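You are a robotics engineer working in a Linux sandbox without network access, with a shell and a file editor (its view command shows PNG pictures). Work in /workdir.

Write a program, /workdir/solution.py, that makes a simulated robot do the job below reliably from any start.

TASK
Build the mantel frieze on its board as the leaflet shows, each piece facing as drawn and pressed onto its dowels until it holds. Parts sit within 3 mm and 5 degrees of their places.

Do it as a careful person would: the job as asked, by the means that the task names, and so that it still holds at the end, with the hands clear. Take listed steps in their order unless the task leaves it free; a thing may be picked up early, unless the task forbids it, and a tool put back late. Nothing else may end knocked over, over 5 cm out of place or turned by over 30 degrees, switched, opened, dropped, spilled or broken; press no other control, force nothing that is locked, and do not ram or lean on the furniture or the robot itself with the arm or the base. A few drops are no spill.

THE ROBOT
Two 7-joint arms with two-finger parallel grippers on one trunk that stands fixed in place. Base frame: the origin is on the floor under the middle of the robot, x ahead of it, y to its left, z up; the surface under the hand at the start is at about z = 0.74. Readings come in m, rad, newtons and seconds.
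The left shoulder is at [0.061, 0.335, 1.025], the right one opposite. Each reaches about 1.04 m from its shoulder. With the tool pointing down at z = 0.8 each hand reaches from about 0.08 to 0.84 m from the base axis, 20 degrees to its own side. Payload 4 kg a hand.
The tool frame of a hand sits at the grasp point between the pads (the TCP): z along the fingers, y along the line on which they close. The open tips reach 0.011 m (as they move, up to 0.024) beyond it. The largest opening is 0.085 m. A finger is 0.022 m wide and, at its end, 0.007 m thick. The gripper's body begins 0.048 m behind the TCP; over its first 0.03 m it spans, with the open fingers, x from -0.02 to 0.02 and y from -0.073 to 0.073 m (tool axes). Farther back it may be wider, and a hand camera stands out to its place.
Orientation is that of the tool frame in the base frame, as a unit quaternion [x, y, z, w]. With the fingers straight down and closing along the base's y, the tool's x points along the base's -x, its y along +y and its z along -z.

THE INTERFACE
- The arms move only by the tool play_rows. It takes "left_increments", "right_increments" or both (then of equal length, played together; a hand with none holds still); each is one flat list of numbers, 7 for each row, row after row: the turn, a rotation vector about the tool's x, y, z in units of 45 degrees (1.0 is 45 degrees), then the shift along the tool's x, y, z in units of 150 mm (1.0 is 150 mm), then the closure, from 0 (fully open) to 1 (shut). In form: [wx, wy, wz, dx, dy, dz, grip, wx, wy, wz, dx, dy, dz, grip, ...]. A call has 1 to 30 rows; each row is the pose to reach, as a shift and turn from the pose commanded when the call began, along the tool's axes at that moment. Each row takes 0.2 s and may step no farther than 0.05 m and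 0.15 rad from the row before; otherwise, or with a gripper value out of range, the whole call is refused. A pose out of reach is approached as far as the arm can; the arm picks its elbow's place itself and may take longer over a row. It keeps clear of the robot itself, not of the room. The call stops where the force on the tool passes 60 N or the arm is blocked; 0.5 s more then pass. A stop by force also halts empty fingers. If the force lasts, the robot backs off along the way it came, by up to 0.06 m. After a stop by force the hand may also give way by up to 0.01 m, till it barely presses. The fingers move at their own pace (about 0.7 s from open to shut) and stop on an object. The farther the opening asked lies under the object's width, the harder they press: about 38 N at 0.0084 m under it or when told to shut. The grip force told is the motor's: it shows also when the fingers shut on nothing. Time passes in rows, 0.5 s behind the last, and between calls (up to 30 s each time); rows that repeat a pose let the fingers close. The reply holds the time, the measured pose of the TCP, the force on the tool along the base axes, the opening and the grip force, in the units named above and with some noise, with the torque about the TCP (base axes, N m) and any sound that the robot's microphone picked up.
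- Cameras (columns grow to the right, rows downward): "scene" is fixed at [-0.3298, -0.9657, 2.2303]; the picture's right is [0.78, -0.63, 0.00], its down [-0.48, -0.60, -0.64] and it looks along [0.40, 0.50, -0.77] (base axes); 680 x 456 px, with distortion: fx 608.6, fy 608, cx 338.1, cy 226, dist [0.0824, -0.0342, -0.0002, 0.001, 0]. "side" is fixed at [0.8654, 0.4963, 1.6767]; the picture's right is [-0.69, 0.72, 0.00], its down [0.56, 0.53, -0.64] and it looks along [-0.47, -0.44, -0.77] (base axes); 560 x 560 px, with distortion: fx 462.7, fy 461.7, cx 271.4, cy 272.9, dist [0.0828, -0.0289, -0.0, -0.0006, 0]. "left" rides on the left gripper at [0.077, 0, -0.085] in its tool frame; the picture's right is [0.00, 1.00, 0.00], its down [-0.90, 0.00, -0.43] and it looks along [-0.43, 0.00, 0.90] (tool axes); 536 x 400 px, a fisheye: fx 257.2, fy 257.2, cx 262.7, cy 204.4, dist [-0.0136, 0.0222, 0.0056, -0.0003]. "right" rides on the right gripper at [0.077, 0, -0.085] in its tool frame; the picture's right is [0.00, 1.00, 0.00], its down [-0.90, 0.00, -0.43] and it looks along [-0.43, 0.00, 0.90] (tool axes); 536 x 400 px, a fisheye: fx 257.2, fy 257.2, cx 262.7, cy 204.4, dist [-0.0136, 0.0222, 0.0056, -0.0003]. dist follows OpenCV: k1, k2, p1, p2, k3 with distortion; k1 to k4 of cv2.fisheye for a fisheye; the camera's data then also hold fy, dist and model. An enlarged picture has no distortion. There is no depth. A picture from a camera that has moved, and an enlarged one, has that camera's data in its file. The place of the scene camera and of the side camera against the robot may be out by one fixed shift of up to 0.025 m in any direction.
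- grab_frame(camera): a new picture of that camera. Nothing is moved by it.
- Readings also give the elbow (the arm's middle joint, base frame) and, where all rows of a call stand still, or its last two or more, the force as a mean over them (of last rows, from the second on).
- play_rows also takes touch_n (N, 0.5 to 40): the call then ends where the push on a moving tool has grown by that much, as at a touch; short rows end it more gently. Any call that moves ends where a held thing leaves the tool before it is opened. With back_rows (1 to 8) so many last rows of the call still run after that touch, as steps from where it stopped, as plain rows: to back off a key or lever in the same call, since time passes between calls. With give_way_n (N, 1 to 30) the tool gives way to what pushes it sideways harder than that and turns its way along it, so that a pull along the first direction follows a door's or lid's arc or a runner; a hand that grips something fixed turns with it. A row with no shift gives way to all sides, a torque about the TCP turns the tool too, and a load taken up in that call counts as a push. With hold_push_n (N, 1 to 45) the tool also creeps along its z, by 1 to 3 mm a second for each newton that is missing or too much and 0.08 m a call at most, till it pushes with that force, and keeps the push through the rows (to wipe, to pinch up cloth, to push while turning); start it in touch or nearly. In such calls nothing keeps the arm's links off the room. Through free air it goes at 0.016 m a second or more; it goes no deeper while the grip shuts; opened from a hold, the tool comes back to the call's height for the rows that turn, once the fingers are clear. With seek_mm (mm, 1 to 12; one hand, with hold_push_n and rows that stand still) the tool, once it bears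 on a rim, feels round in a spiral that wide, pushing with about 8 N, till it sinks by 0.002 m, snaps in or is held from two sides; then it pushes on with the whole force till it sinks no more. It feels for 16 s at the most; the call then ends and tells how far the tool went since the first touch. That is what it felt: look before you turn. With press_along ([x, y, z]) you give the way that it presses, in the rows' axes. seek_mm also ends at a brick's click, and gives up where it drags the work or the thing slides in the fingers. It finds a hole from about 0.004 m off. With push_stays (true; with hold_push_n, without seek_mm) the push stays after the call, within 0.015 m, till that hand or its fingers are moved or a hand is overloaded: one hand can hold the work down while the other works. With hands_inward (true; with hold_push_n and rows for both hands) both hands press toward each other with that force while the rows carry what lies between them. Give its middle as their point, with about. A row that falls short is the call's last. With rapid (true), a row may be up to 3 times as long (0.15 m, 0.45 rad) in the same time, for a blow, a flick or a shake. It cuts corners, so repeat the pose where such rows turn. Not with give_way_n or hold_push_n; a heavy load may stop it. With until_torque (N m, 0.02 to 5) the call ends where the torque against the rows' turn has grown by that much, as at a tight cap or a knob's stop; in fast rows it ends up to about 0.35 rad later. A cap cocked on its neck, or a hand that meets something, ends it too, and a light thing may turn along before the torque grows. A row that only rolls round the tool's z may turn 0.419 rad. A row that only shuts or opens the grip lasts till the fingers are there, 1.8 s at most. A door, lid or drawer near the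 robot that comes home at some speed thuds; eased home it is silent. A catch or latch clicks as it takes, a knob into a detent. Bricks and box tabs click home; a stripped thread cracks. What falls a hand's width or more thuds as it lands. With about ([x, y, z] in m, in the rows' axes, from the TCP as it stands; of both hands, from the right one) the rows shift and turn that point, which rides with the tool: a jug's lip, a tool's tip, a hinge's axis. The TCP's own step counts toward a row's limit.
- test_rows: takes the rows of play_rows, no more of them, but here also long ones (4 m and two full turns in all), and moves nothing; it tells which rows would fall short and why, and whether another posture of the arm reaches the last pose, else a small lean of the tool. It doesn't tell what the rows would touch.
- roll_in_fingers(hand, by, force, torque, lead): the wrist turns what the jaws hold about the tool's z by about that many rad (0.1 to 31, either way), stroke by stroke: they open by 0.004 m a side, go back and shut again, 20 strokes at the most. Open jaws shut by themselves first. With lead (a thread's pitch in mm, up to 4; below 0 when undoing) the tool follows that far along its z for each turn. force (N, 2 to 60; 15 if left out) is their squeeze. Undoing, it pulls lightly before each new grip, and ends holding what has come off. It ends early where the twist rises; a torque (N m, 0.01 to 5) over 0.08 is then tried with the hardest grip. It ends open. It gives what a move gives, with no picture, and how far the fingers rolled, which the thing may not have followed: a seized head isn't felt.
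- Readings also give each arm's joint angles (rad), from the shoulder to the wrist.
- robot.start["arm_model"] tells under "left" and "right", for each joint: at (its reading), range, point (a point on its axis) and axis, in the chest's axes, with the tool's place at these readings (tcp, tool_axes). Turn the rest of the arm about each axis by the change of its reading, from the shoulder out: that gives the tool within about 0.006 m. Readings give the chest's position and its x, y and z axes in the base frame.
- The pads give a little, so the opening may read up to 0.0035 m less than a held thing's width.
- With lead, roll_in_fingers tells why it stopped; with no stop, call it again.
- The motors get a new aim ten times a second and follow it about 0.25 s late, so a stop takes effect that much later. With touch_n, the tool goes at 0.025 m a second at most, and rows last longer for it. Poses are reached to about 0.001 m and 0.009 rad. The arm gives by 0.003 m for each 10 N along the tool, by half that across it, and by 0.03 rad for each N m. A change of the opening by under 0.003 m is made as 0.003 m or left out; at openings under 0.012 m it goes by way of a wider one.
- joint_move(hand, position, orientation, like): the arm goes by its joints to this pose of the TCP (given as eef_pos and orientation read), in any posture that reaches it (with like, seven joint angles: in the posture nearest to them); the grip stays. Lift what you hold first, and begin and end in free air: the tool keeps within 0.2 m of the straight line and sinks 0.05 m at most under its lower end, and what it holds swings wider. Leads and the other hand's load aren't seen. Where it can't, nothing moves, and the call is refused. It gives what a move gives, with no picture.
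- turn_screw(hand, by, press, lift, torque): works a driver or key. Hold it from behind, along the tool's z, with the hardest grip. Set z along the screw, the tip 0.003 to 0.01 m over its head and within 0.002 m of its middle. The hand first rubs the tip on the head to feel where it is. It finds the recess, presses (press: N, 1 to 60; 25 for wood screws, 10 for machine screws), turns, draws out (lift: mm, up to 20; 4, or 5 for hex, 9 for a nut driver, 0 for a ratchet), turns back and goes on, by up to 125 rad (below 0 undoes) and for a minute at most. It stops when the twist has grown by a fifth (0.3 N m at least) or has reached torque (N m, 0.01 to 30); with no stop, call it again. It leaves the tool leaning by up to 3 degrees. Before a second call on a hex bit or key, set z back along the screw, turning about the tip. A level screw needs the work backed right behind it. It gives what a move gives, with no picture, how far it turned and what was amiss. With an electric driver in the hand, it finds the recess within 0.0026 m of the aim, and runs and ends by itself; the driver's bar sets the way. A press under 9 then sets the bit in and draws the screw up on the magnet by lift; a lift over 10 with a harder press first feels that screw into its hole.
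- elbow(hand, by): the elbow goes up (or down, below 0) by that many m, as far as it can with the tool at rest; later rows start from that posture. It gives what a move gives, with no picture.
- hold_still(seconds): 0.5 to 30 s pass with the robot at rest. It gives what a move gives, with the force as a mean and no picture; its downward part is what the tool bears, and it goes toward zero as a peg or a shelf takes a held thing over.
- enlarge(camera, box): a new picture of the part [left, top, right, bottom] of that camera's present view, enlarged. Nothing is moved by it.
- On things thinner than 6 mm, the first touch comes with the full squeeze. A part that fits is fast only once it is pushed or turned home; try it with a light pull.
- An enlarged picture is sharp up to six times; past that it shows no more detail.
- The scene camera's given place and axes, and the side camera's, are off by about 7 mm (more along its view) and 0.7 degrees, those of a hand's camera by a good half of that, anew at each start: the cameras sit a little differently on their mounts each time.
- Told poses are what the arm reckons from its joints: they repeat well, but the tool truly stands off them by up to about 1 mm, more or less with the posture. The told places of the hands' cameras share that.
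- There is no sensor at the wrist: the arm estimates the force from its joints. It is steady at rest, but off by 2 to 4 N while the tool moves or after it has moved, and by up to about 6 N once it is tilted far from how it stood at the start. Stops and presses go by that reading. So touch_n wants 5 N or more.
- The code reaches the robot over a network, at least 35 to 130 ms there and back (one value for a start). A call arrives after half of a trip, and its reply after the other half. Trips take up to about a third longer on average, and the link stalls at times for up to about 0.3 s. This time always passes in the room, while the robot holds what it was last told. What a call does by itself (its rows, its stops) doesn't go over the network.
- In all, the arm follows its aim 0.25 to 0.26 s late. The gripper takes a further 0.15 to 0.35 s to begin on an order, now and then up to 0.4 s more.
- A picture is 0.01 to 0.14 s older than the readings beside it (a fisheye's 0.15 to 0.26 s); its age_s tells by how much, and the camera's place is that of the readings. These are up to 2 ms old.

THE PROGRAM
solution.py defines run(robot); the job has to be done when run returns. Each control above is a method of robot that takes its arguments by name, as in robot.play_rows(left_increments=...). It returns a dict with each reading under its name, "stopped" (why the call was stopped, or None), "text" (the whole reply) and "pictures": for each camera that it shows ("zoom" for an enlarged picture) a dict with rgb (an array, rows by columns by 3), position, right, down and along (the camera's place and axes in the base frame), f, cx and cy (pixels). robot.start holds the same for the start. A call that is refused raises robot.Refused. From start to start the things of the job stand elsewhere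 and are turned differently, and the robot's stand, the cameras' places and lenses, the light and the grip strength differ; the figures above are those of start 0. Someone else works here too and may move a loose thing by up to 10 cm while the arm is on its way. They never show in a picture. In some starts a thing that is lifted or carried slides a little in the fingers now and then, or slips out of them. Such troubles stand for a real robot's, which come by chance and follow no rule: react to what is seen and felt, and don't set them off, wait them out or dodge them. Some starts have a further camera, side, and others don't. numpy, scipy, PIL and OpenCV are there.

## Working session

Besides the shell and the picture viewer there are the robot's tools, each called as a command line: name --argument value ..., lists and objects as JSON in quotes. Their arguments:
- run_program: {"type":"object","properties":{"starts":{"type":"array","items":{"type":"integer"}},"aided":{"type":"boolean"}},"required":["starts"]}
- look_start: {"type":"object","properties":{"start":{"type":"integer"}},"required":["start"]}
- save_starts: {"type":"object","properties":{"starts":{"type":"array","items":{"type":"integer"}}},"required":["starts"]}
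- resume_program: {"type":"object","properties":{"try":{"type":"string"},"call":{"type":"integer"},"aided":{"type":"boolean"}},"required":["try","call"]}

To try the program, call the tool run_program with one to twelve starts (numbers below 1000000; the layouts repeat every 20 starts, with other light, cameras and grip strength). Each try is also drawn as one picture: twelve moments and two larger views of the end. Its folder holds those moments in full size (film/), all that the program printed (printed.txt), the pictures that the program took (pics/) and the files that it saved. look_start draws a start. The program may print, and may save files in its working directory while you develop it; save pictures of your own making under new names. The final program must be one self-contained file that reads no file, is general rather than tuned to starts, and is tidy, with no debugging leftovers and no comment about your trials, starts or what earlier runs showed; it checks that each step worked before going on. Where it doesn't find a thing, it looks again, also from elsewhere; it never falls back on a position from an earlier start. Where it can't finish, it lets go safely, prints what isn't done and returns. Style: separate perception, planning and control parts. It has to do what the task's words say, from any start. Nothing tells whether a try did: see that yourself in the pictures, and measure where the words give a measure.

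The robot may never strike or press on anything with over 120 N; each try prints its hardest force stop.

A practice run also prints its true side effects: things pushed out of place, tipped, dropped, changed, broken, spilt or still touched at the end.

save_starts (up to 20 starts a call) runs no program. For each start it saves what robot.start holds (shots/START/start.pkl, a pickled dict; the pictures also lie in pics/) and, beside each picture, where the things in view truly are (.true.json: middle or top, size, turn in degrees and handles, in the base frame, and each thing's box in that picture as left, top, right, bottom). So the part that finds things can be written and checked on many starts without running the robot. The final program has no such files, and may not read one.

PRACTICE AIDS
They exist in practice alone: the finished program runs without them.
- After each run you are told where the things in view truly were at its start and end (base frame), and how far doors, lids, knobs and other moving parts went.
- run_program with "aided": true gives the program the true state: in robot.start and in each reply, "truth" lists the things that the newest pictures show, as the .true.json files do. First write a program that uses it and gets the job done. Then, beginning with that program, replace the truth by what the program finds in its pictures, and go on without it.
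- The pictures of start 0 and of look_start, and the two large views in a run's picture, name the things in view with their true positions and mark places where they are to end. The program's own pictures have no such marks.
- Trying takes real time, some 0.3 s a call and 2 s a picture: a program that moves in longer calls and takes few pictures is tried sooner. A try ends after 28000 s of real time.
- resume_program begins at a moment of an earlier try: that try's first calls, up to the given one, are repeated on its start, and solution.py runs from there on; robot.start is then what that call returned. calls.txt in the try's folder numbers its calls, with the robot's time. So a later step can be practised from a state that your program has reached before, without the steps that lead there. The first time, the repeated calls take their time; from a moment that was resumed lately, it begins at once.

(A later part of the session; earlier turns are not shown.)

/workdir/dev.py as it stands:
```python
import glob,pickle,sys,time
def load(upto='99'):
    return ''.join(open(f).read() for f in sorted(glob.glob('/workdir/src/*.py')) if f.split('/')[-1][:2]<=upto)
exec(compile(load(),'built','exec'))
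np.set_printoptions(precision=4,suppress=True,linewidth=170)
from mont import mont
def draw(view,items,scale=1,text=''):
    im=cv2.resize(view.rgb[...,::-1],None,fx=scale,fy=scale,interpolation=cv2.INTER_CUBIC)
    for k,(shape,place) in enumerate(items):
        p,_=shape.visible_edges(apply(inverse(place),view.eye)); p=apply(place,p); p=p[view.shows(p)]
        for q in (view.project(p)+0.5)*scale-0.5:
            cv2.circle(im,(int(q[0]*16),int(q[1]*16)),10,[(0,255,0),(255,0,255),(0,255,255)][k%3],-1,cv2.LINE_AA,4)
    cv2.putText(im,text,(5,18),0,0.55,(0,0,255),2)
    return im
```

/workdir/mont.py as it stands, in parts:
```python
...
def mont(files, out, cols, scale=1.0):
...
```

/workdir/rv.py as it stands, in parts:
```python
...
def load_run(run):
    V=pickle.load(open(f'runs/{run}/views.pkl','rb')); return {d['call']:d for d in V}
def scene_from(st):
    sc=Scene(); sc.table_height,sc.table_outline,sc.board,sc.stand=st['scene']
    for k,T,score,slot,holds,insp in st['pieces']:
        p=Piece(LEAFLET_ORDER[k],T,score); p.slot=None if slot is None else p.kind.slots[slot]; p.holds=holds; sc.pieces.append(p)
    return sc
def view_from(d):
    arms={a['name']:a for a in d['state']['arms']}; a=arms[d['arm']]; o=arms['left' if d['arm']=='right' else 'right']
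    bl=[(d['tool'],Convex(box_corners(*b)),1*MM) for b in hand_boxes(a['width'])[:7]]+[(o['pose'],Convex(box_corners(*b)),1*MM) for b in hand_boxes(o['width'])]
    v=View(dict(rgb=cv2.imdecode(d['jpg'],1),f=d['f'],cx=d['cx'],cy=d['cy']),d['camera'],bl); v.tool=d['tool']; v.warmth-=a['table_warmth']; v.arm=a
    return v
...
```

```bash
cd /workdir; sed -n '/rose.* slot/,$p' runs/018_start5/printed.txt | grep -v "held\|push\|release\|snap" | cut -c1-150 | head -22; sed -n '/== checkpoint dark/,$p' runs/018_start0/printed.txt | cut -c1-200; cat > t6.py <<'E'
from rv import *
ims=[]
for run,cs in (('018_start0',(268,272)),('018_start3',(269,272))):
    R=load_run(run)
    for c in cs:
        sc=scene_from(R[max(R)]['state']); ims.append(draw(view_from(R[c]),[(p.kind.shape,p.pose) for p in sc.loose] if c!=272 else [],1,run+' '+str(c)))
R=load_run('018_start5'); cs=[c for c in R if 215<c<236][-3:]+[274]; print(list(R)[-50:])
for c in cs:
    sc=scene_from(R[c]['state']); ims.append(draw(view_from(R[c]),[(p.kind.shape,p.pose) for p in sc.loose],1,str(c)))
mont(ims,'v/a.png',4,0.85)
E
python3 t6.py
```

```text
[169 331s 174] MOVE rosette left w42 tilt 0/0 to [0.552 0.12  0.758] slot
[172 338s 177] track True 0.76 0.7 -0.4 0.7 -0.0 0.0 0.1
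[176 345s 179]   picked w41.3 [-0.7 -0.3 -0.7]
[195 371s 190] == checkpoint rosette
[197 374s 192] refresh [0, 2, 1, 4, 1, 4, 1] rose0(0.300,0.365,-1) 0.45
[197 374s 192] MOVE rosette right w42 tilt 10/10 to [0.552 0.    0.758] slot
[203 392s 198] track True 0.79 0.5 -0.5 0.3 0.1 -0.0 -0.0
[207 399s 200]   picked w40.8 [-0.6  0.  -3. ]
[227 429s 216] == checkpoint rosette
[229 433s 219] refresh [0, 0, 1, 4, 1, 4, 1] 
[235 450s 226] refresh [0, 0, 1, 4, 1, 4, 1] 
[238 459s 229] refresh [0, 0, 1, 4, 1, 4, 1] toot0(0.375,-0.262,-167) 0.14
[240 463s 231] refresh [0, 0, 1, 4, 1, 4, 1] tall1(0.334,-0.336,43) 0.12
[242 466s 233] refresh [0, 0, 1, 4, 1, 4, 1] toot0(0.509,-0.333,1) 0.19
[244 469s 235] refresh [0, 0, 1, 4, 1, 4, 1] toot0(0.562,-0.365,-103) 0.23
[246 474s 237] refresh [0, 0, 1, 4, 1, 4, 1] tall1(0.695,-0.304,-15) 0.12
[248 478s 239] refresh [0, 0, 1, 4, 1, 4, 1] tall1(0.488,-0.474,-159) 0.12
[250 481s 241] refresh [0, 0, 1, 4, 1, 4, 1] toot0(0.414,-0.498,-78) 0.15
[252 485s 243] refresh [0, 0, 1, 4, 1, 4, 1] tall1(0.718,-0.400,87) 0.12
[270 525s 270] refresh [0, 1, 2, 4, 0, 4, 1] corn0(0.406,0.008,1) 1.26, dark0(0.367,0.001,-0) 0.51, dark0(0.331,-0.018,0) 0.65, tall1(0.488,-0.474,22)
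[274 546s 277] refresh [0, 0, 2, 4, 0, 4, 1] 
[275 549s 277] SETBACK the left hand did not get to its pose
[257 464s 248] == checkpoint dark band
[259 467s 251] refresh [0, 0, 1, 4, 1, 4, 1] roun0(0.364,-0.041,1) 0.40
[262 473s 253] profile roun0(0.364,-0.045,1) 0.40
[264 477s 256] refresh [0, 0, 1, 4, 1, 4, 1] dark0(0.316,-0.131,4) 0.69
[268 484s 264] refresh [0, 0, 1, 4, 1, 4, 1] dark0(0.315,-0.103,4) 0.65, toot0(0.514,-0.382,-22) 0.12, toot2(0.427,0.188,-57) 0.05
[270 491s 267] refresh [0, 0, 1, 4, 1, 3, 1] dark0(0.314,-0.103,4) 0.82
[272 496s 269] profile dark1(0.314,-0.103,-176) 0.82
[272 496s 270] GIVEUP there is no way to bring the dark band to its place
                                                                                                                                                                                                        
[272 496s 270] END 7 hold; [(272, 'GIVEUP', 'there is no way to bring the dark band to its place')]
[238, 240, 242, 244, 246, 248, 250, 252, 255, 257, 259, 261, 264, 266, 268, 270, 274, 278, 280, 284, 286, 288, 290, 292, 294, 296, 298, 301, 303, 305, 307, 310, 312, 314, 316, 320, 322, 324, 326, 328, 330, 332, 336, 338, 340, 342, 344, 346, 348, 350]
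```

View /workdir/v/a.png

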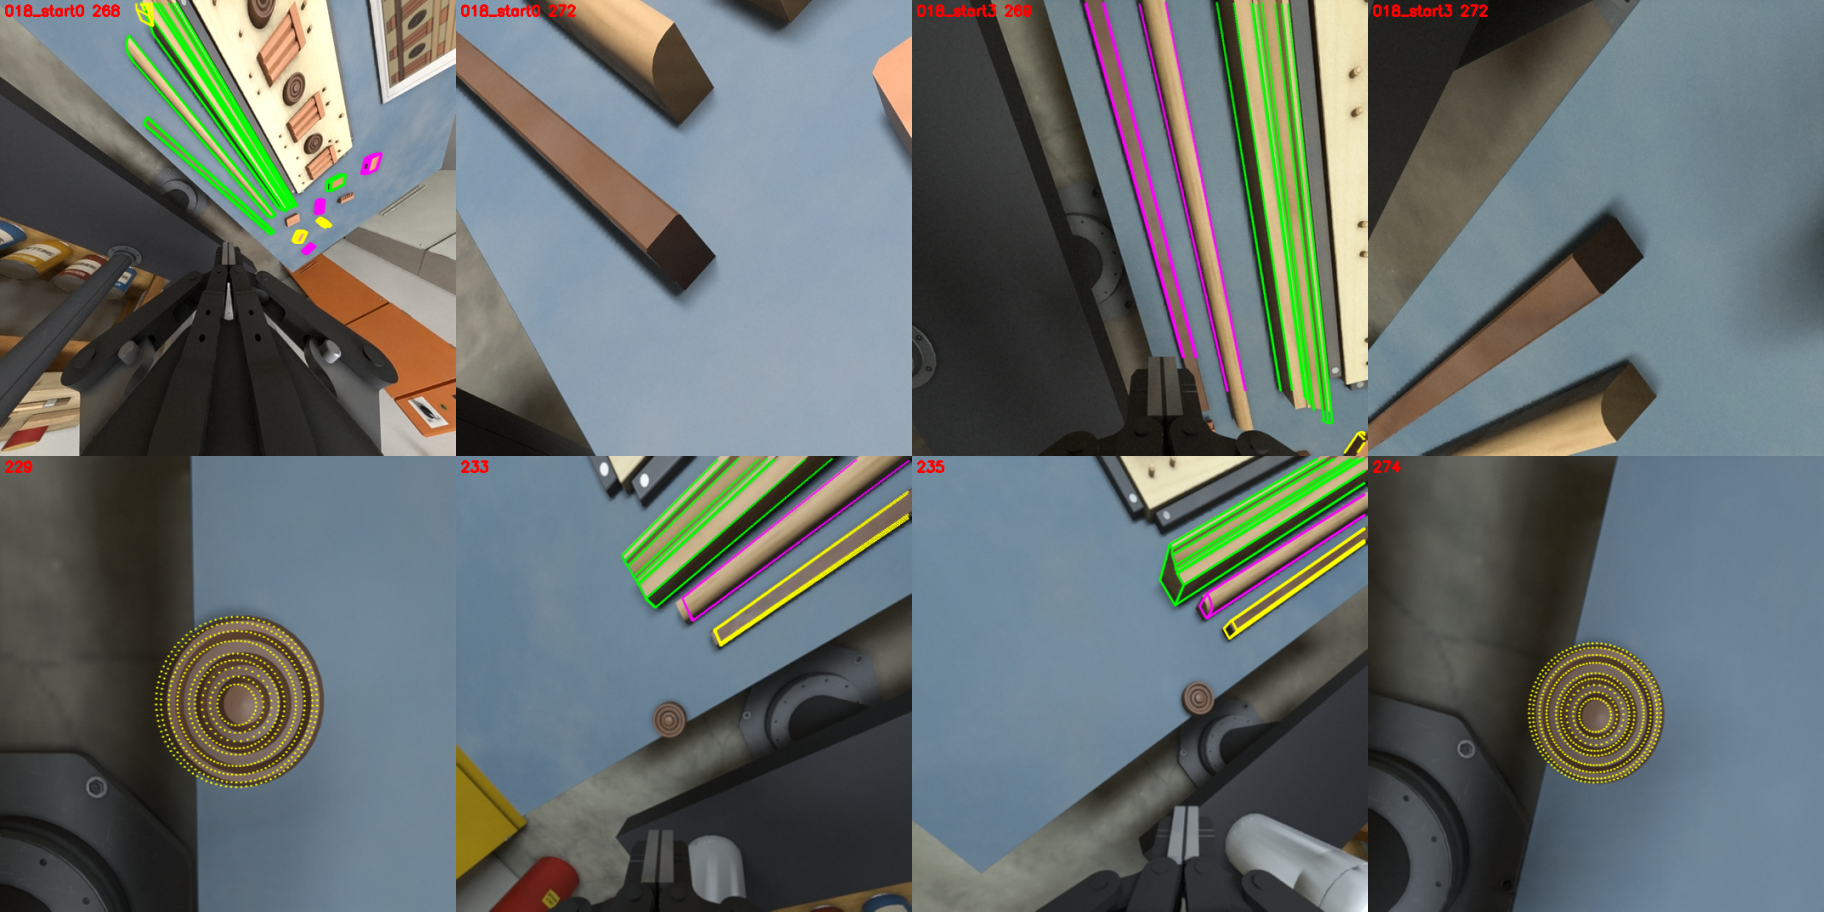

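```bash
cd /workdir; ls; wc -l src/*; cat src/00_head* src/10_geometry* src/20_parts* src/25_scene*
```

```text
__pycache__
ba.py
ba2.py
build.sh
data
dev.py
dims.py
dims2.py
e1.py
e2.py
e3.py
e4.py
e5.py
e6.py
e7.py
e8.py
hooks.py
hv.py
mk.sh
mont.py
pics
pr.sh
runs
rv.py
shots
solution.py
src
start0
sub.py
sv.py
t1.py
t2.py
t3.py
t4.py
t5.py
t6.py
t7.py
top.py
v
xl2.py
xl3.py
xlib.py
    9 src/00_head.py
  182 src/10_geometry.py
  207 src/20_parts.py
   79 src/25_scene.py
  137 src/30_fit.py
   76 src/32_board.py
   26 src/34_calibrate.py
  107 src/36_survey.py
  140 src/38_pieces.py
   66 src/39_track.py
   97 src/40_reach.py
  283 src/45_plan.py
  102 src/60_control.py
  411 src/70_job.py
 1922 total
import itertools

import cv2
import numpy as np
from scipy.optimize import least_squares
from scipy.spatial import ConvexHull
from scipy.spatial.transform import Rotation


# ======================================================================================
# Geometry: poses are 4 x 4 matrices, lengths are in metres
# ======================================================================================

MM = 0.001
DEG = np.pi / 180
EX, EY, EZ = np.eye(3)


def pose(rotation=np.eye(3), position=(0, 0, 0)):
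    out = np.eye(4)
    out[:3, :3], out[:3, 3] = rotation, position
    return out


def shift(x=0.0, y=0.0, z=0.0):
    return pose(position=(x, y, z))


def turn(axis, angle):
    return pose(cv2.Rodrigues(np.asarray(axis, float) * angle)[0])


def inverse(a):
    return pose(a[:3, :3].T, -a[:3, :3].T @ a[:3, 3])


def apply(a, points):
    return np.asarray(points) @ a[:3, :3].T + a[:3, 3]


def unit(v):
    return v / (np.linalg.norm(v, axis=-1, keepdims=True) + 1e-12)


def rotation_vector(a):
    return Rotation.from_matrix(a[:3, :3]).as_rotvec()


def from_twist(twist):
    """Pose from a shift (first three) and a rotation vector (last three)."""
    return pose(cv2.Rodrigues(np.asarray(twist[3:], float))[0], twist[:3])


def to_twist(a):
    return np.r_[a[:3, 3], rotation_vector(a)]


def heading(a):
    """Turn of a frame's x axis about the vertical."""
    return np.arctan2(a[1, 0], a[0, 0])


def wrap(angle):
    return (angle + np.pi) % (2 * np.pi) - np.pi


def lean(a):
    """Angle between a frame's z axis and the vertical, whichever way the axis points."""
    return np.arccos(min(1.0, abs(a[2, 2])))


class Convex:
    """Convex solid given by its corner points."""

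    def __init__(self, corners):
        hull = ConvexHull(corners)
        self.corners, planes = hull.points[hull.vertices], hull.equations
        self.planes = planes[np.unique(planes.round(5) + 0.0, axis=0, return_index=True)[1]]

    def distance(self, points):
        """Lower bound of the distance to the solid, negative inside."""
        return (points @ self.planes[:, :3].T + self.planes[:, 3]).max(-1)

    def hides(self, eye, points, margin=0.0):
        """Which points cannot be seen from the eye; the solid is grown by the margin."""
        at_eye = self.planes[:, :3] @ eye + self.planes[:, 3] - margin
        rate = (points - eye) @ self.planes[:, :3].T
        rate[np.abs(rate) < 1e-12] = 1e-12
        crossing = -at_eye / rate
        enter = np.where(rate < 0, crossing, 0.0).max(1)
        leave = np.where(rate > 0, crossing, 1.0).min(1)
        return enter < leave


def box_corners(low, high):
    return np.array(list(itertools.product(*zip(low, high))), float)


class Boxes:
    """Oriented boxes, each given by a frame and its (low, high) corners in that frame."""

    def __init__(self, groups):
        frames = np.array([frame for frame, bounds in groups for _ in bounds])
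        bounds = np.concatenate([np.reshape(bounds, (-1, 2, 3)) for _, bounds in groups])
        self.axes, self.halves = frames[:, :3, :3], (bounds[:, 1] - bounds[:, 0]) / 2
        self.middles = frames[:, :3, 3] + np.einsum("nij,nj->ni", self.axes, bounds.mean(1))

    def lowest(self, frames):
        """Height of the lowest corner, with the boxes carried by each of these frames."""
        up = frames[:, 2, :3]
        depths = (np.abs(np.einsum("fi,nij->fnj", up, self.axes)) * self.halves).sum(2)
        return frames[:, 2, 3] + (up @ self.middles.T - depths).min(1)

    def gaps(self, frames, others, limit):
        """Clearance (up to the limit) from the other boxes, with these carried by each frame."""
        middles = np.einsum("fij,nj->fni", frames[:, :3, :3], self.middles) + frames[:, None, :3, 3]
        radii = np.linalg.norm(self.halves, axis=1) + limit
        out = np.full(len(frames), float(limit))
        for middle, axes, half in zip(others.middles, others.axes, others.halves):
            local = (middles - middle) @ axes
            f, n = np.nonzero(np.square(np.maximum(np.abs(local) - half, 0)).sum(2) < radii ** 2)
            own = np.swapaxes(axes.T @ frames[f, :3, :3] @ self.axes[n], 1, 2)
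            crossed = np.cross(own[:, :, None], np.eye(3)).reshape(-1, 9, 3)
            lines = np.concatenate([np.broadcast_to(np.eye(3), own.shape), own, unit(crossed)], 1)
            apart = (np.abs(np.einsum("pli,pi->pl", lines, local[f, n])) - np.abs(lines) @ half
                     - (np.abs(lines @ np.swapaxes(own, 1, 2)) * self.halves[n, None]).sum(2))
            apart[np.square(lines).sum(2) < 0.5] = -1
            np.minimum.at(out, f, apart.max(1))
        return out


class Shape:
    """Rigid body made of convex solids, with points sampled along the edges a camera can see."""

    SPACING = 1.2 * MM
    CREASE = 24 * DEG

    def __init__(self):
        self.solids = []
        self.corners = np.zeros((0, 3))
        self.edges = np.zeros((0, 13))      # point, direction, two face normals, is a crease

    def add_edge(self, a, b, normal1, normal2, crease=None, spacing=SPACING):
        count = max(1, int(round(np.linalg.norm(b - a) / spacing)))
        along = (np.arange(count)[:, None] + 0.5) / count
        if crease is None:
            crease = normal1 @ normal2 < np.cos(self.CREASE)
        rest = np.tile(np.r_[unit(b - a), normal1, normal2, crease], (count, 1))
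        self.edges = np.vstack([self.edges, np.c_[a + along * (b - a), rest]])

    def add_loft(self, rings, caps=(True, True), solid=True, spacing=SPACING):
        """Surface through rings of points that run anticlockwise about the first-to-last axis."""
        rings = np.asarray(rings, float)
        following = np.roll(rings, -1, 1)
        faces = unit(np.cross(following[:-1] - rings[1:], following[1:] - rings[:-1]))
        axis = unit(np.cross(rings[0], following[0]).sum(0))
        levels, count = rings.shape[:2]
        for k, i in itertools.product(range(levels), range(count)):
            if k < levels - 1:
                self.add_edge(rings[k, i], rings[k + 1, i], faces[k, i - 1], faces[k, i], None, spacing)
            if (k > 0 or caps[0]) and (k < levels - 1 or caps[1]):
                below = faces[k - 1, i] if k > 0 else -axis
                above = faces[k, i] if k < levels - 1 else axis
                self.add_edge(rings[k, i], following[k, i], below, above, None, spacing)
        self.corners = np.vstack([self.corners, *rings])
        if solid:
            self.solids.append(Convex(np.vstack(rings)))

    def visible_edges(self, eye):
        """Edge points and directions seen from the eye (all in the shape's own frame)."""
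        points = self.edges[:, :3]
        sight = eye - points
        front1 = (sight * self.edges[:, 6:9]).sum(1) > 0
        front2 = (sight * self.edges[:, 9:12]).sum(1) > 0
        edges = self.edges[(front1 != front2) | (front1 & (self.edges[:, 12] > 0))]
        for solid in self.solids:
            edges = edges[~solid.hides(eye, edges[:, :3], -0.1 * MM)]
        return edges[:, :3], edges[:, 3:6]


def circle(radius, count=24):
    angles = np.arange(count) * 2 * np.pi / count
    return radius * np.c_[np.cos(angles), np.sin(angles)]


def ring(outline, axis, level):
    """A plane outline (mm) as points in space, at the given level (mm) along axis 0, 1 or 2."""
    points = np.c_[np.full(len(outline), level), np.asarray(outline, float)]
    return np.roll(points, axis, 1) * MM


# ======================================================================================
# The kit and the leaflet (sizes in mm).  The board's frame lies in the middle of its face,
# x toward the cornice, y along the frieze, z up.  A piece's frame lies in its underside,
# between its dowel holes, and is parallel to the board's when the piece is in its place.
# ======================================================================================

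BOARD_HALF = np.array([89.0, 215.0])
BOARD_THICKNESS = 18.0
FRAME_WIDTH = 14.0
DOWEL_HEIGHT = 8.1
HOME_HEIGHT = 0.4           # of the underside of a piece that is pressed home
THICK_DOWEL, THIN_DOWEL = 3.8, 2.85
COLUMNS = (180.0, 60.0, -60.0, -180.0)


def rectangle(half_a, half_b, middle=0.0):
    return np.array([(-1, -1), (1, -1), (1, 1), (-1, 1)]) * (half_a, half_b) + (middle, 0)


def add_bevelled_bar(shape, half_x, height, bevel, middle=0.0):
    outline = rectangle(half_x, 24, middle)
    top = rectangle(half_x - bevel, 24 - bevel, middle)
    shape.add_loft([ring(outline, 2, 0), ring(outline, 2, height - bevel), ring(top, 2, height)])


def grooved_block_shape():
    shape, outline = Shape(), [(-24, 0), (24, 0)]
    for y in (16, 0, -16):
        ridge = [(y + 8, 10.5), (y + 4, 14), (y - 4, 14)]
        outline += ridge
        section = [(y - 8, 0), (y + 8, 0), *ridge, (y - 8, 10.5)]
        shape.solids.append(Convex(np.vstack([ring(section, 0, -35), ring(section, 0, 24)])))
    outline.append((-24, 10.5))
    shape.add_loft([ring(outline, 0, -35), ring(outline, 0, 24)], caps=(True, False), solid=False)
    add_bevelled_bar(shape, 5.5, 17, 0.5, middle=29.5)
    x, y, z = shape.edges[:, :3].T / MM
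    shape.edges = shape.edges[(np.abs(x - 24) > 0.01) | (z > 10.5)]     # the cap has no seam
    return shape


def rosette_shape():
    shape = Shape()
    section = [(21, 0), (21, 10.4), (19.5, 13), (17.5, 13), (15.5, 10), (12.5, 10), (10.8, 12.5),
               (9, 12.5), (7, 10.3), (5, 13.3)]
    rings = [ring(circle(radius, 32), 2, z) for radius, z in section]
    shape.add_loft(rings, solid=False)
    shape.solids.append(Convex(np.vstack([rings[0], ring(circle(21, 32), 2, 10)])))
    shoulder = np.abs(shape.edges[:, 2] - 10.4 * MM) < 0.01 * MM
    shape.edges[shoulder, 12] = 0       # rounded: it only shows in outline
    return shape


def toothed_strip_shape():
    shape = Shape()
    add_bevelled_bar(shape, 6.5, 16, 0.7)
    for y in np.arange(-20, 21, 8):
        shape.add_loft([ring(circle(3.55, 16) + (y, 11.5), 0, -16.5),
                        ring(circle(2.2, 16) + (y, 11.5), 0, -6.5)], caps=(True, False))
    return shape


def tall_block_shape():
    shape = Shape()
    outline = [(-24, 0), (24, 0), (24, 31), (21, 34), (-21, 34), (-24, 31)]
    shape.add_loft([ring(outline, 0, -7), ring(outline, 0, 7)])
    return shape


def strip_shape(top):
    """A long strip, from the (x, z) points of its upper side in order of rising x."""
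    shape, length = Shape(), BOARD_HALF[1]
    outline = [(0, top[0][0])] + [(z, x) for x, z in top] + [(0, top[-1][0])]
    shape.add_loft([ring(outline, 1, -length), ring(outline, 1, length)], solid=False)
    for (x0, z0), (x1, z1) in zip(top, top[1:]):
        if x1 > x0:
            section = [(0, x0), (0, x1), (z0, x0), (z1, x1)]
            shape.solids.append(Convex(np.vstack([ring(section, 1, -length), ring(section, 1, length)])))
    return shape


class Kind:
    """One kind of piece: its shape, its dowel holes, and the places it takes on the board."""

    def __init__(self, name, shape, boxes, downs, pinches, crown, holes, dowel, row, columns,
                 turns=1, away=0, is_dark=False):
        self.name, self.shape, self.dowel, self.is_dark = name, shape, dowel, is_dark
        self.pinches = pinches                          # axes to close the fingers on, with costs
        self.crown = np.array(crown) * MM               # where to press it home
        self.boxes = np.array(boxes, float) * MM        # (low, high) corners; the first is gripped
        self.low, self.high = self.boxes[:, 0].min(0), self.boxes[:, 1].max(0)
        self.middle = (self.low + self.high) / 2
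        self.hull = Convex(shape.corners)
        self.holes = np.array(holes, float)
        self.slots = [shift(row * MM, y * MM, HOME_HEIGHT * MM) for y in columns]
        self.symmetries = [turn(EZ, 2 * np.pi * k / turns) for k in range(turns)]
        self.away = away        # along x, the side that is clear of neighbours when it goes on
        self.is_long = self.high[1] > 0.1
        self.rests = [self.resting_on(down) for down in downs]      # upright comes first
        for hole in self.holes:
            rim = ring(circle(dowel + 0.3, 16) + hole, 2, 0)
            for a, b in zip(rim, np.roll(rim, -1, 0)):
                shape.add_edge(a, b, -EZ, -EZ, True)

    def resting_on(self, down):
        """The piece's pose with this direction down and its middle over the origin of a level top."""
        down = unit(np.asarray(down, float))
        axis = np.cross(down, -EZ)
        tipped = turn(unit(axis) if axis.any() else EY, np.arccos(-down[2]))
        return shift(*-apply(tipped, self.middle)[:2], -apply(tipped, self.hull.corners)[:, 2].min()) @ tipped

    def cover(self, place):
        """About the area of table that it covers in this pose."""
        return 0.8 * ConvexHull(apply(place, self.hull.corners)[:, :2]).volume

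    def nearest_rest(self, place):
        return max(self.rests, key=lambda rest: rest[2, :3] @ place[2, :3])

    def settled(self, place, height):
        """The pose nearest to this one in which the piece rests on a level top at that height."""
        rest = self.nearest_rest(place)
        return shift(*apply(place, self.middle)[:2], height) @ turn(EZ, heading(place @ inverse(rest))) @ rest


QUARTER_ROUND = [(4 - 12 * np.cos(a), 14 + 12 * np.sin(a)) for a in np.arange(7) * 15 * DEG]
CORNICE_TOP = [(-15, 38), (-3, 38), (-3, 40), (0, 40), (2, 43), (9, 47), (11, 52), (15, 52)]

GROOVED = Kind("grooved block", grooved_block_shape(),
               boxes=[((-35, -24, 0), (35, 24, 11)), ((-35, -24, 0), (35, 24, 14)),
                      ((24, -24, 0), (35, 24, 17))],
               downs=[-EZ, (-0.05, 0, 1), EY, -EY], pinches={1: 0, 0: 0.3, 2: 1.5}, crown=(0, 0, 14),
               holes=[(-18, 0), (18, 0)], dowel=THICK_DOWEL, row=-7.7, columns=COLUMNS)
ROSETTE = Kind("rosette", rosette_shape(),
               boxes=[((-21, -7, 0), (21, 7, 10.5)), ((-19.5, -19.5, 0), (19.5, 19.5, 13.3))],
               downs=[-EZ, EZ], pinches={0: 0, 2: 1.5}, crown=(0, 0, 13.3),
               holes=[(0, 0)], dowel=THICK_DOWEL, row=-7.7, columns=(120, 0, -120), turns=12,
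               is_dark=True)
BAND = Kind("dark band", strip_shape([(-7, 21), (-6, 22), (6, 22), (7, 21)]),
            boxes=[((-7, -215, 0), (7, 215, 22))],
            downs=[-EZ, EZ, EX], pinches={0: 0, 2: 0.5}, crown=(0, 0, 22),
            holes=[(0, -120), (0, 120)], dowel=THIN_DOWEL, row=-50.3, columns=(0,), turns=2, away=-1,
            is_dark=True)
TOOTHED = Kind("toothed strip", toothed_strip_shape(),
               boxes=[((-6.5, -24, 0), (6.5, 24, 16)), ((-16.5, -24, 8), (0, 24, 15))],
               downs=[-EZ, EZ, EX, EY, -EY], pinches={1: 0, 0: 1.5, 2: 1}, crown=(0, 0, 16),
               holes=[(0, -14), (0, 14)], dowel=THIN_DOWEL, row=-64.4, columns=COLUMNS, away=-1)
MOULDING = Kind("rounded moulding", strip_shape(QUARTER_ROUND + [(8, 26)]),
                boxes=[((-8, -215, 0), (8, 215, 15)), ((-6, -215, 0), (8, 215, 22)),
                       ((-3, -215, 0), (8, 215, 26))],
                downs=[-EZ, EX, -EX], pinches={0: 0, 2: 1.5}, crown=(4.5, 0, 26),
                holes=[(0, -150), (0, 150)], dowel=THIN_DOWEL, row=36.0, columns=(0,), away=1)
TALL = Kind("tall block", tall_block_shape(),
            boxes=[((-7, -24, 0), (7, 24, 31)), ((-7, -22, 0), (7, 22, 34))],
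            downs=[-EZ, EX, EZ, EY], pinches={1: 0, 0: 0.3, 2: 0.3}, crown=(0, 0, 34),
            holes=[(0, -14), (0, 14)], dowel=THIN_DOWEL, row=51.6, columns=COLUMNS, turns=2, away=1)
CORNICE = Kind("cornice", strip_shape(CORNICE_TOP),
               boxes=[((-15, -215, 0), (15, 215, 38)), ((-3, -215, 0), (15, 215, 46)),
                      ((8, -215, 0), (15, 215, 52))],
               downs=[-EZ, EX, -EX], pinches={0: 0, 2: 3}, crown=(13, 0, 52),
               holes=[(0, -120), (0, 120)], dowel=THICK_DOWEL, row=74.2, columns=(0,), away=1)

LEAFLET_ORDER = (GROOVED, ROSETTE, BAND, TOOTHED, MOULDING, TALL, CORNICE)
SMALL_KINDS = tuple(kind for kind in LEAFLET_ORDER if not kind.is_long)
LONG_KINDS = tuple(kind for kind in LEAFLET_ORDER if kind.is_long)
DOWELS = np.array([(*(slot[:2, 3] / MM + hole), kind.dowel)
                   for kind in LEAFLET_ORDER for slot in kind.slots for hole in kind.holes])


def board_outline():
    shape, corners = Shape(), ring(rectangle(*BOARD_HALF), 2, 0)
    for a, b in zip(corners, np.roll(corners, -1, 0)):
        shape.add_edge(a, b, EZ, unit(np.cross(b - a, EZ)), spacing=2.5 * MM)
    return shape


LEAFLET_WIDTH = 0.40
BOARD_OUTLINE = board_outline()
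BOARD_BOX = np.array([(*-BOARD_HALF, -BOARD_THICKNESS), (*BOARD_HALF, 0)]) * MM
FRAME_BOX = BOARD_BOX + np.array([(-FRAME_WIDTH, -FRAME_WIDTH, 0), (FRAME_WIDTH, FRAME_WIDTH, -4)]) * MM


# The robot's trunk in the base frame, and the hand in its tool frame.

TRUNK_BOX = np.array([(-0.2, -0.42, 0.0), (0.13, 0.42, 1.6)])
MAX_OPENING = 0.0853


def finger_reach(opening):
    """How far the fingertips stand beyond the TCP: they swing on links as they close."""
    return np.sqrt(0.0575 ** 2 - (opening / 2 - 0.0055) ** 2) - 0.033


def hand_boxes(opening, slack=0.0):
    """(low, high) corners of boxes round the hand; the slack is room for the fingers to open by."""
    inner, outer, tip = opening / 2, (opening + slack) / 2, finger_reach(opening)
    fingers = [((-half_width, near, tip - back), (half_width, far, tip - front))
               for thickness, front, back, half_width in ((0.0072, 0, 0.007, 0.011),
                                                          (0.0145, 0.007, 0.038, 0.011),
                                                          (0.0400, 0.038, 0.073, 0.019))
               for near, far in ((inner, outer + thickness), (-outer - thickness, -inner))]
    return np.array(fingers + [((-0.020, -0.073, -0.110), (0.020, 0.073, -0.048)),      # links
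                               ((-0.040, -0.042, -0.250), (0.040, 0.042, -0.105)),      # body
                               ((-0.057, -0.018, -0.130), (-0.035, 0.018, -0.087)),     # plug
                               ((0.040, -0.015, -0.130), (0.100, 0.015, -0.090)),       # camera
                               ((0.035, -0.049, -0.182), (0.088, 0.049, -0.146)),       # bracket
                               ((-0.052, -0.052, -0.360), (0.052, 0.052, -0.250))])     # wrist


# ======================================================================================
# The scene: what is believed to be where
# ======================================================================================

class Piece:
    def __init__(self, kind, place, score=0.0):
        self.kind, self.pose, self.score = kind, place, score
        self.slot = None        # its place on the board, once it sits there
        self.holds = False      # pressed home
        self.inspected = False

    @property
    def middle(self):
        return apply(self.pose, self.kind.middle)

    def outline_points(self):
        return apply(self.pose, self.kind.shape.edges[::25, :3])

    def blockers(self, margin=0.5 * MM):
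        return [(self.pose, self.kind.hull, margin)]


class Scene:
    """The table, the board, the leaflet's stand and the pieces, in the base frame."""

    def __init__(self):
        self.table_height = 0.74
        self.table_outline = None
        self.board = None
        self.stand = []         # (frame, box) round the leaflet's stand, if it was seen
        self.pieces = []

    @property
    def loose(self):
        return [piece for piece in self.pieces if piece.slot is None]

    @property
    def placed(self):
        return [piece for piece in self.pieces if piece.slot is not None]

    def free_slots(self, kind):
        return [slot for slot in kind.slots if not any(piece.slot is slot for piece in self.pieces)]

    def set_board(self, board):
        self.board = board
        for piece in self.placed:
            piece.pose = board @ piece.slot

    def inside_table(self, points):
        """How far these points lie inside the table's edge."""
        corners = self.table_outline
        sides = unit(np.roll(corners, -1, 0) - corners)
        inward = np.c_[-sides[:, 1], sides[:, 0]]
        return (np.asarray(points)[..., :2] @ inward.T - (corners * inward).sum(1)).min(-1)

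    def obstacles(self, without=None, further=()):
        """Boxes round everything that stands on the table."""
        groups = [(np.eye(4), [TRUNK_BOX]), *self.stand, *further]
        if self.board is not None:
            dowels = [((x - r, y - r, 0), (x + r, y + r, DOWEL_HEIGHT)) for x, y, r in DOWELS]
            groups.append((self.board, [BOARD_BOX, FRAME_BOX, *np.array(dowels) * MM]))
        return Boxes(groups + [(piece.pose, piece.kind.boxes) for piece in self.pieces if piece is not without])

    def fixed_blockers(self):
        return [(frame, Convex(box_corners(*box)), 2 * MM)
                for frame, boxes in self.stand + [(self.board, [BOARD_BOX, FRAME_BOX])] for box in boxes
                ] + self.blockers(self.placed, 2 * MM)

    @staticmethod
    def blockers(pieces, margin=0.5 * MM):
        return [blocker for piece in pieces for blocker in piece.blockers(margin)]

    def near(self, piece, distance):
        """The other pieces that come within about this distance of it."""
        return [other for other in self.pieces if other is not piece
                and min(a.kind.hull.distance(apply(inverse(a.pose), b.middle))
                        for a, b in ((piece, other), (other, piece))) < distance]
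```

```bash
cd /workdir; cat src/30_fit* src/32_board*
```

```text
# ======================================================================================
# Perception, part 1: pictures, and fitting a shape's edges to them
# ======================================================================================

def told_camera_pose(picture):
    axes = np.column_stack([picture["right"], picture["down"], picture["along"]])
    return pose(Rotation.from_matrix(axes).as_matrix(), picture["position"])


class View:
    """An enlarged (pinhole) picture, with the camera's pose and the solids that may block it."""

    def __init__(self, picture, camera=None, blockers=()):
        self.rgb = picture["rgb"]
        self.f = float(picture["f"])
        self.centre = np.array([picture["cx"], picture["cy"]], float)
        self.size = np.array(self.rgb.shape[1::-1])
        self.camera = told_camera_pose(picture) if camera is None else camera
        self.blockers = list(blockers)      # (pose, Convex, margin)
        self.smooth = cv2.GaussianBlur(self.rgb.astype(np.float32), (0, 0), 0.8)
        self.warmth = np.log((self.smooth[..., 0] + 8) / (self.smooth[..., 2] + 8))

    @property
    def eye(self):
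        return self.camera[:3, 3]

    def project(self, points):
        local = apply(inverse(self.camera), points)
        return self.f * local[..., :2] / np.maximum(local[..., 2:], 1e-4) + self.centre

    def on_level(self, pixels, height):
        """Where the pixels' rays meet the horizontal plane at that height."""
        flat = (np.asarray(pixels, float) - self.centre) / self.f
        rays = np.concatenate([flat, np.ones_like(flat[..., :1])], -1) @ self.camera[:3, :3].T
        return self.eye + rays * (height - self.eye[2]) / np.minimum(rays[..., 2:], -1e-3)

    def shows(self, points, border=3, blockers=()):
        pixels = self.project(points)
        seen = ((pixels > border) & (pixels < self.size - 1 - border)).all(1)
        for place, solid, margin in itertools.chain(self.blockers, blockers):
            back = inverse(place)
            seen[seen] = ~solid.hides(apply(back, self.eye), apply(back, points[seen]), margin)
        return seen

    def sample(self, pixels, image=None):
        pixels = pixels.astype(np.float32)
        return cv2.remap(self.smooth if image is None else image, pixels[..., 0], pixels[..., 1],
                         cv2.INTER_LINEAR, borderMode=cv2.BORDER_REPLICATE)


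class EdgeMatches:
    """For each visible edge point of a shape, the nearest clear edge in one picture."""

    def __init__(self, view, shape, place, reach, blockers=(), limit=700):
        self.view = view
        points, directions = shape.visible_edges(apply(inverse(place), view.eye))
        seen = np.flatnonzero(view.shows(apply(place, points), reach + 3, blockers))
        self.length = len(seen) * Shape.SPACING
        if len(seen) > limit:
            seen = seen[np.linspace(0, len(seen) - 1, limit).astype(int)]
        self.points = points[seen]
        pixels = view.project(apply(place, self.points))
        along = view.project(apply(place, self.points + directions[seen] * 0.1 * MM)) - pixels
        along = unit(along)
        self.normals = np.c_[-along[:, 1], along[:, 0]]
        self.offsets, self.weights = np.zeros((2, len(seen)))
        if len(seen):
            self._search(pixels, along, reach)
        self.targets = (pixels * self.normals).sum(1) + self.offsets

    def _search(self, pixels, along, reach):
        steps = np.arange(-reach - 2, reach + 3.0)
        lines = pixels[:, None] + steps[:, None] * self.normals[:, None]
        profile = sum(self.view.sample(lines + k * along[:, None]) for k in (-2, 0, 2)) / 3
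        slope = np.linalg.norm(profile[:, 2:] - profile[:, :-2], axis=2)
        contrast = slope / (np.linalg.norm(profile[:, 1:-1], axis=2) + 60)
        before, here, after = slope[:, :-2], slope[:, 1:-1], slope[:, 2:]
        strength = np.minimum(contrast[:, 1:-1], 0.2) * ((here >= before) & (here > after))
        nearness = np.exp(-0.5 * (steps[2:-2] / (0.6 * reach)) ** 2)
        best = (np.sqrt(strength) * nearness * (strength > 0.02)).argmax(1)
        at = np.arange(len(best)), best
        bend = np.minimum(before[at] - 2 * here[at] + after[at], -1e-6)
        self.offsets = steps[2:-2][best] + np.clip(0.5 * (before[at] - after[at]) / bend, -0.5, 0.5)
        self.weights = np.clip((strength[at] - 0.02) / 0.06, 0, 1)

    def linearise(self, place):
        """Pixel errors, and their derivatives by a twist in the shape's own frame."""
        relative = inverse(self.view.camera) @ place
        local = apply(relative, self.points)
        flat = local[:, :2] / local[:, 2:]
        errors = ((self.view.f * flat + self.view.centre) * self.normals).sum(1) - self.targets
        slope = np.c_[self.normals, -(self.normals * flat).sum(1)] * self.view.f / local[:, 2:]
        slope = slope @ relative[:3, :3]
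        return errors, np.c_[slope, np.cross(self.points, slope)]


class Fit:
    """Pose fitted to pictures from a first guess.

    match(pose, reach) gives the matches for one round. The spread holds the standard
    deviations of the guess, as a twist in the frame 'about' (its own frame by default)."""

    PIXEL_NOISE = 1.5

    def __init__(self, match, guess, spread, reaches, about=None):
        self.pose = guess.copy()
        frame = np.eye(4) if about is None else inverse(about) @ guess
        lever = np.cross(frame[:3, 3], frame[:3, :3].T).T
        adjoint = np.block([[frame[:3, :3], lever], [np.zeros((3, 3)), frame[:3, :3]]])
        scaled = adjoint / np.asarray(spread, float)[:, None]
        prior = scaled.T @ scaled
        for reach in reaches:
            self.matches = match(self.pose, reach)
            weights = np.concatenate([m.weights for m in self.matches])
            for scale in (0.6 * reach, 0.35 * reach, 0.25 * reach):
                errors, slopes = map(np.concatenate,
                                     zip(*[m.linearise(self.pose) for m in self.matches]))
                trust = weights / (1 + (errors / scale) ** 2) ** 2 / self.PIXEL_NOISE ** 2
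                self.information = slopes.T @ (slopes * trust[:, None])
                pull = slopes.T @ (trust * errors) + prior @ to_twist(inverse(guess) @ self.pose)
                self.pose = self.pose @ from_twist(-np.linalg.solve(self.information + prior, pull))
        self.covariance = np.linalg.inv(self.information + prior)
        self.agreement = np.minimum(weights, 1) * np.exp(-0.5 * errors ** 2)
        self.support = self.agreement.sum() / max(len(errors), 1)

    @property
    def evidence(self):
        """Length of the edges that were found, less a share of all that should have shown."""
        return (self.support - 0.18) * np.mean([m.length for m in self.matches])


def fit_shape(views, shape, guess, spread, reaches=(14, 8, 5, 3, 3), about=None, blockers=(), limit=700):
    def match(place, reach):
        return [EdgeMatches(view, shape, place, reach, blockers, limit) for view in views]
    return Fit(match, guess, spread, reaches, about)


class DowelMatches:
    """Where the board's dowels show in one picture, found by matching a drawing of each."""

    GRID = 0.3          # mm a pixel, in a patch of the picture laid onto the board's face
    SHADES = np.array([-0.6, 0.39, 0.17, -0.27])    # side, chamfer, top, shade round the foot

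    def __init__(self, view, board, reach, blockers=()):
        self.view = view
        eye = apply(inverse(board), view.eye) / MM
        grey = view.rgb.astype(np.float32).mean(2)
        points, targets, weights = [], [], []
        self.count = 0
        for x, y, radius in DOWELS:
            outline = np.vstack([ring(circle(radius + 1.5, 6) + (x, y), 2, z) for z in (0, DOWEL_HEIGHT)])
            if not view.shows(apply(board, outline), 8, blockers).all():
                continue
            self.count += 1
            offset, score = self._locate(grey, board, np.array([x, y]), radius, eye, reach)
            if score > 0.55:
                foot = np.array([x, y, 0]) * MM
                points.append(foot)
                targets.append(view.project(apply(board, foot + np.r_[offset, 0] * MM)))
                weights.append(min(1.0, (score - 0.5) / 0.3))
        self.points = np.repeat(np.reshape(points, (-1, 3)), 2, 0)
        self.normals = np.tile(np.eye(2), (len(points), 1))
        self.targets = np.ravel(targets)
        self.weights = np.repeat(weights, 2) * 30.0     # a dowel is worth many edge points

    linearise = EdgeMatches.linearise

    @staticmethod
    def _layers(grid, eye, radius):
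        """Cover of a dowel's side, chamfer and top, and its shade, as seen against the board."""
        def discs(levels, radii):
            growth = eye[2] / (eye[2] - np.asarray(levels))
            middles = -eye[:2] * (growth[:, None] - 1)
            gaps = np.hypot(grid[..., :1] - middles[:, 0], grid[..., 1:] - middles[:, 1])
            return (gaps - radii * growth).min(-1)

        shoulder, tip = DOWEL_HEIGHT - 0.63 * radius, 0.52 * radius
        chamfer = discs(np.linspace(shoulder, DOWEL_HEIGHT, 4), np.linspace(radius, tip, 4))
        whole = np.minimum(discs(np.linspace(0, shoulder, 6), radius), chamfer)
        covers = [0.5 - 0.5 * np.tanh(gap / 0.45) for gap in (whole, chamfer, discs([DOWEL_HEIGHT], tip))]
        shade = np.exp(-np.maximum(discs([0], radius), 0) / 1.5) * (1 - covers[0])
        return np.stack(covers + [shade], -1)

    def _locate(self, grey, board, place, radius, eye, reach):
        eye = eye - np.r_[place, 0]
        tip = -eye[:2] * DOWEL_HEIGHT / (eye[2] - DOWEL_HEIGHT)
        half = np.ceil((np.abs(tip) / 2 + radius + 1.5) / self.GRID).astype(int)
        extra = int(reach / self.GRID) + 1

        def grid(border):
            axes = [np.arange(-n - border, n + border + 1) * self.GRID for n in half]
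            return np.stack(np.meshgrid(*axes), -1) + tip / 2

        def patch(points):
            flat = np.concatenate([points + place, np.zeros_like(points[..., :1])], -1) * MM
            return self.view.sample(self.view.project(apply(board, flat)), grey)

        inner = grid(0)
        layers = self._layers(inner, eye, radius)
        drawing = (layers @ self.SHADES).astype(np.float32)
        scores = cv2.matchTemplate(patch(grid(extra)), drawing, cv2.TM_CCOEFF_NORMED)
        offset = (np.array(cv2.minMaxLoc(scores)[3]) - extra) * self.GRID
        basis = np.c_[layers.reshape(-1, 4), np.ones(drawing.size), inner.reshape(-1, 2)]
        for _ in range(3):
            seen = patch(inner + offset).ravel()
            shades = np.linalg.lstsq(basis, seen, rcond=None)[0]
            slopes = np.stack(np.gradient(layers @ shades[:4], self.GRID)[::-1], -1).reshape(-1, 2)
            step = np.linalg.lstsq(np.c_[basis, slopes], seen, rcond=None)[0][-2:]
            offset = offset - np.clip(step, -0.4, 0.4)
        flat = seen - basis[:, 4:] @ shades[4:]
        return offset, np.corrcoef(flat, drawing.ravel())[0, 1]
```

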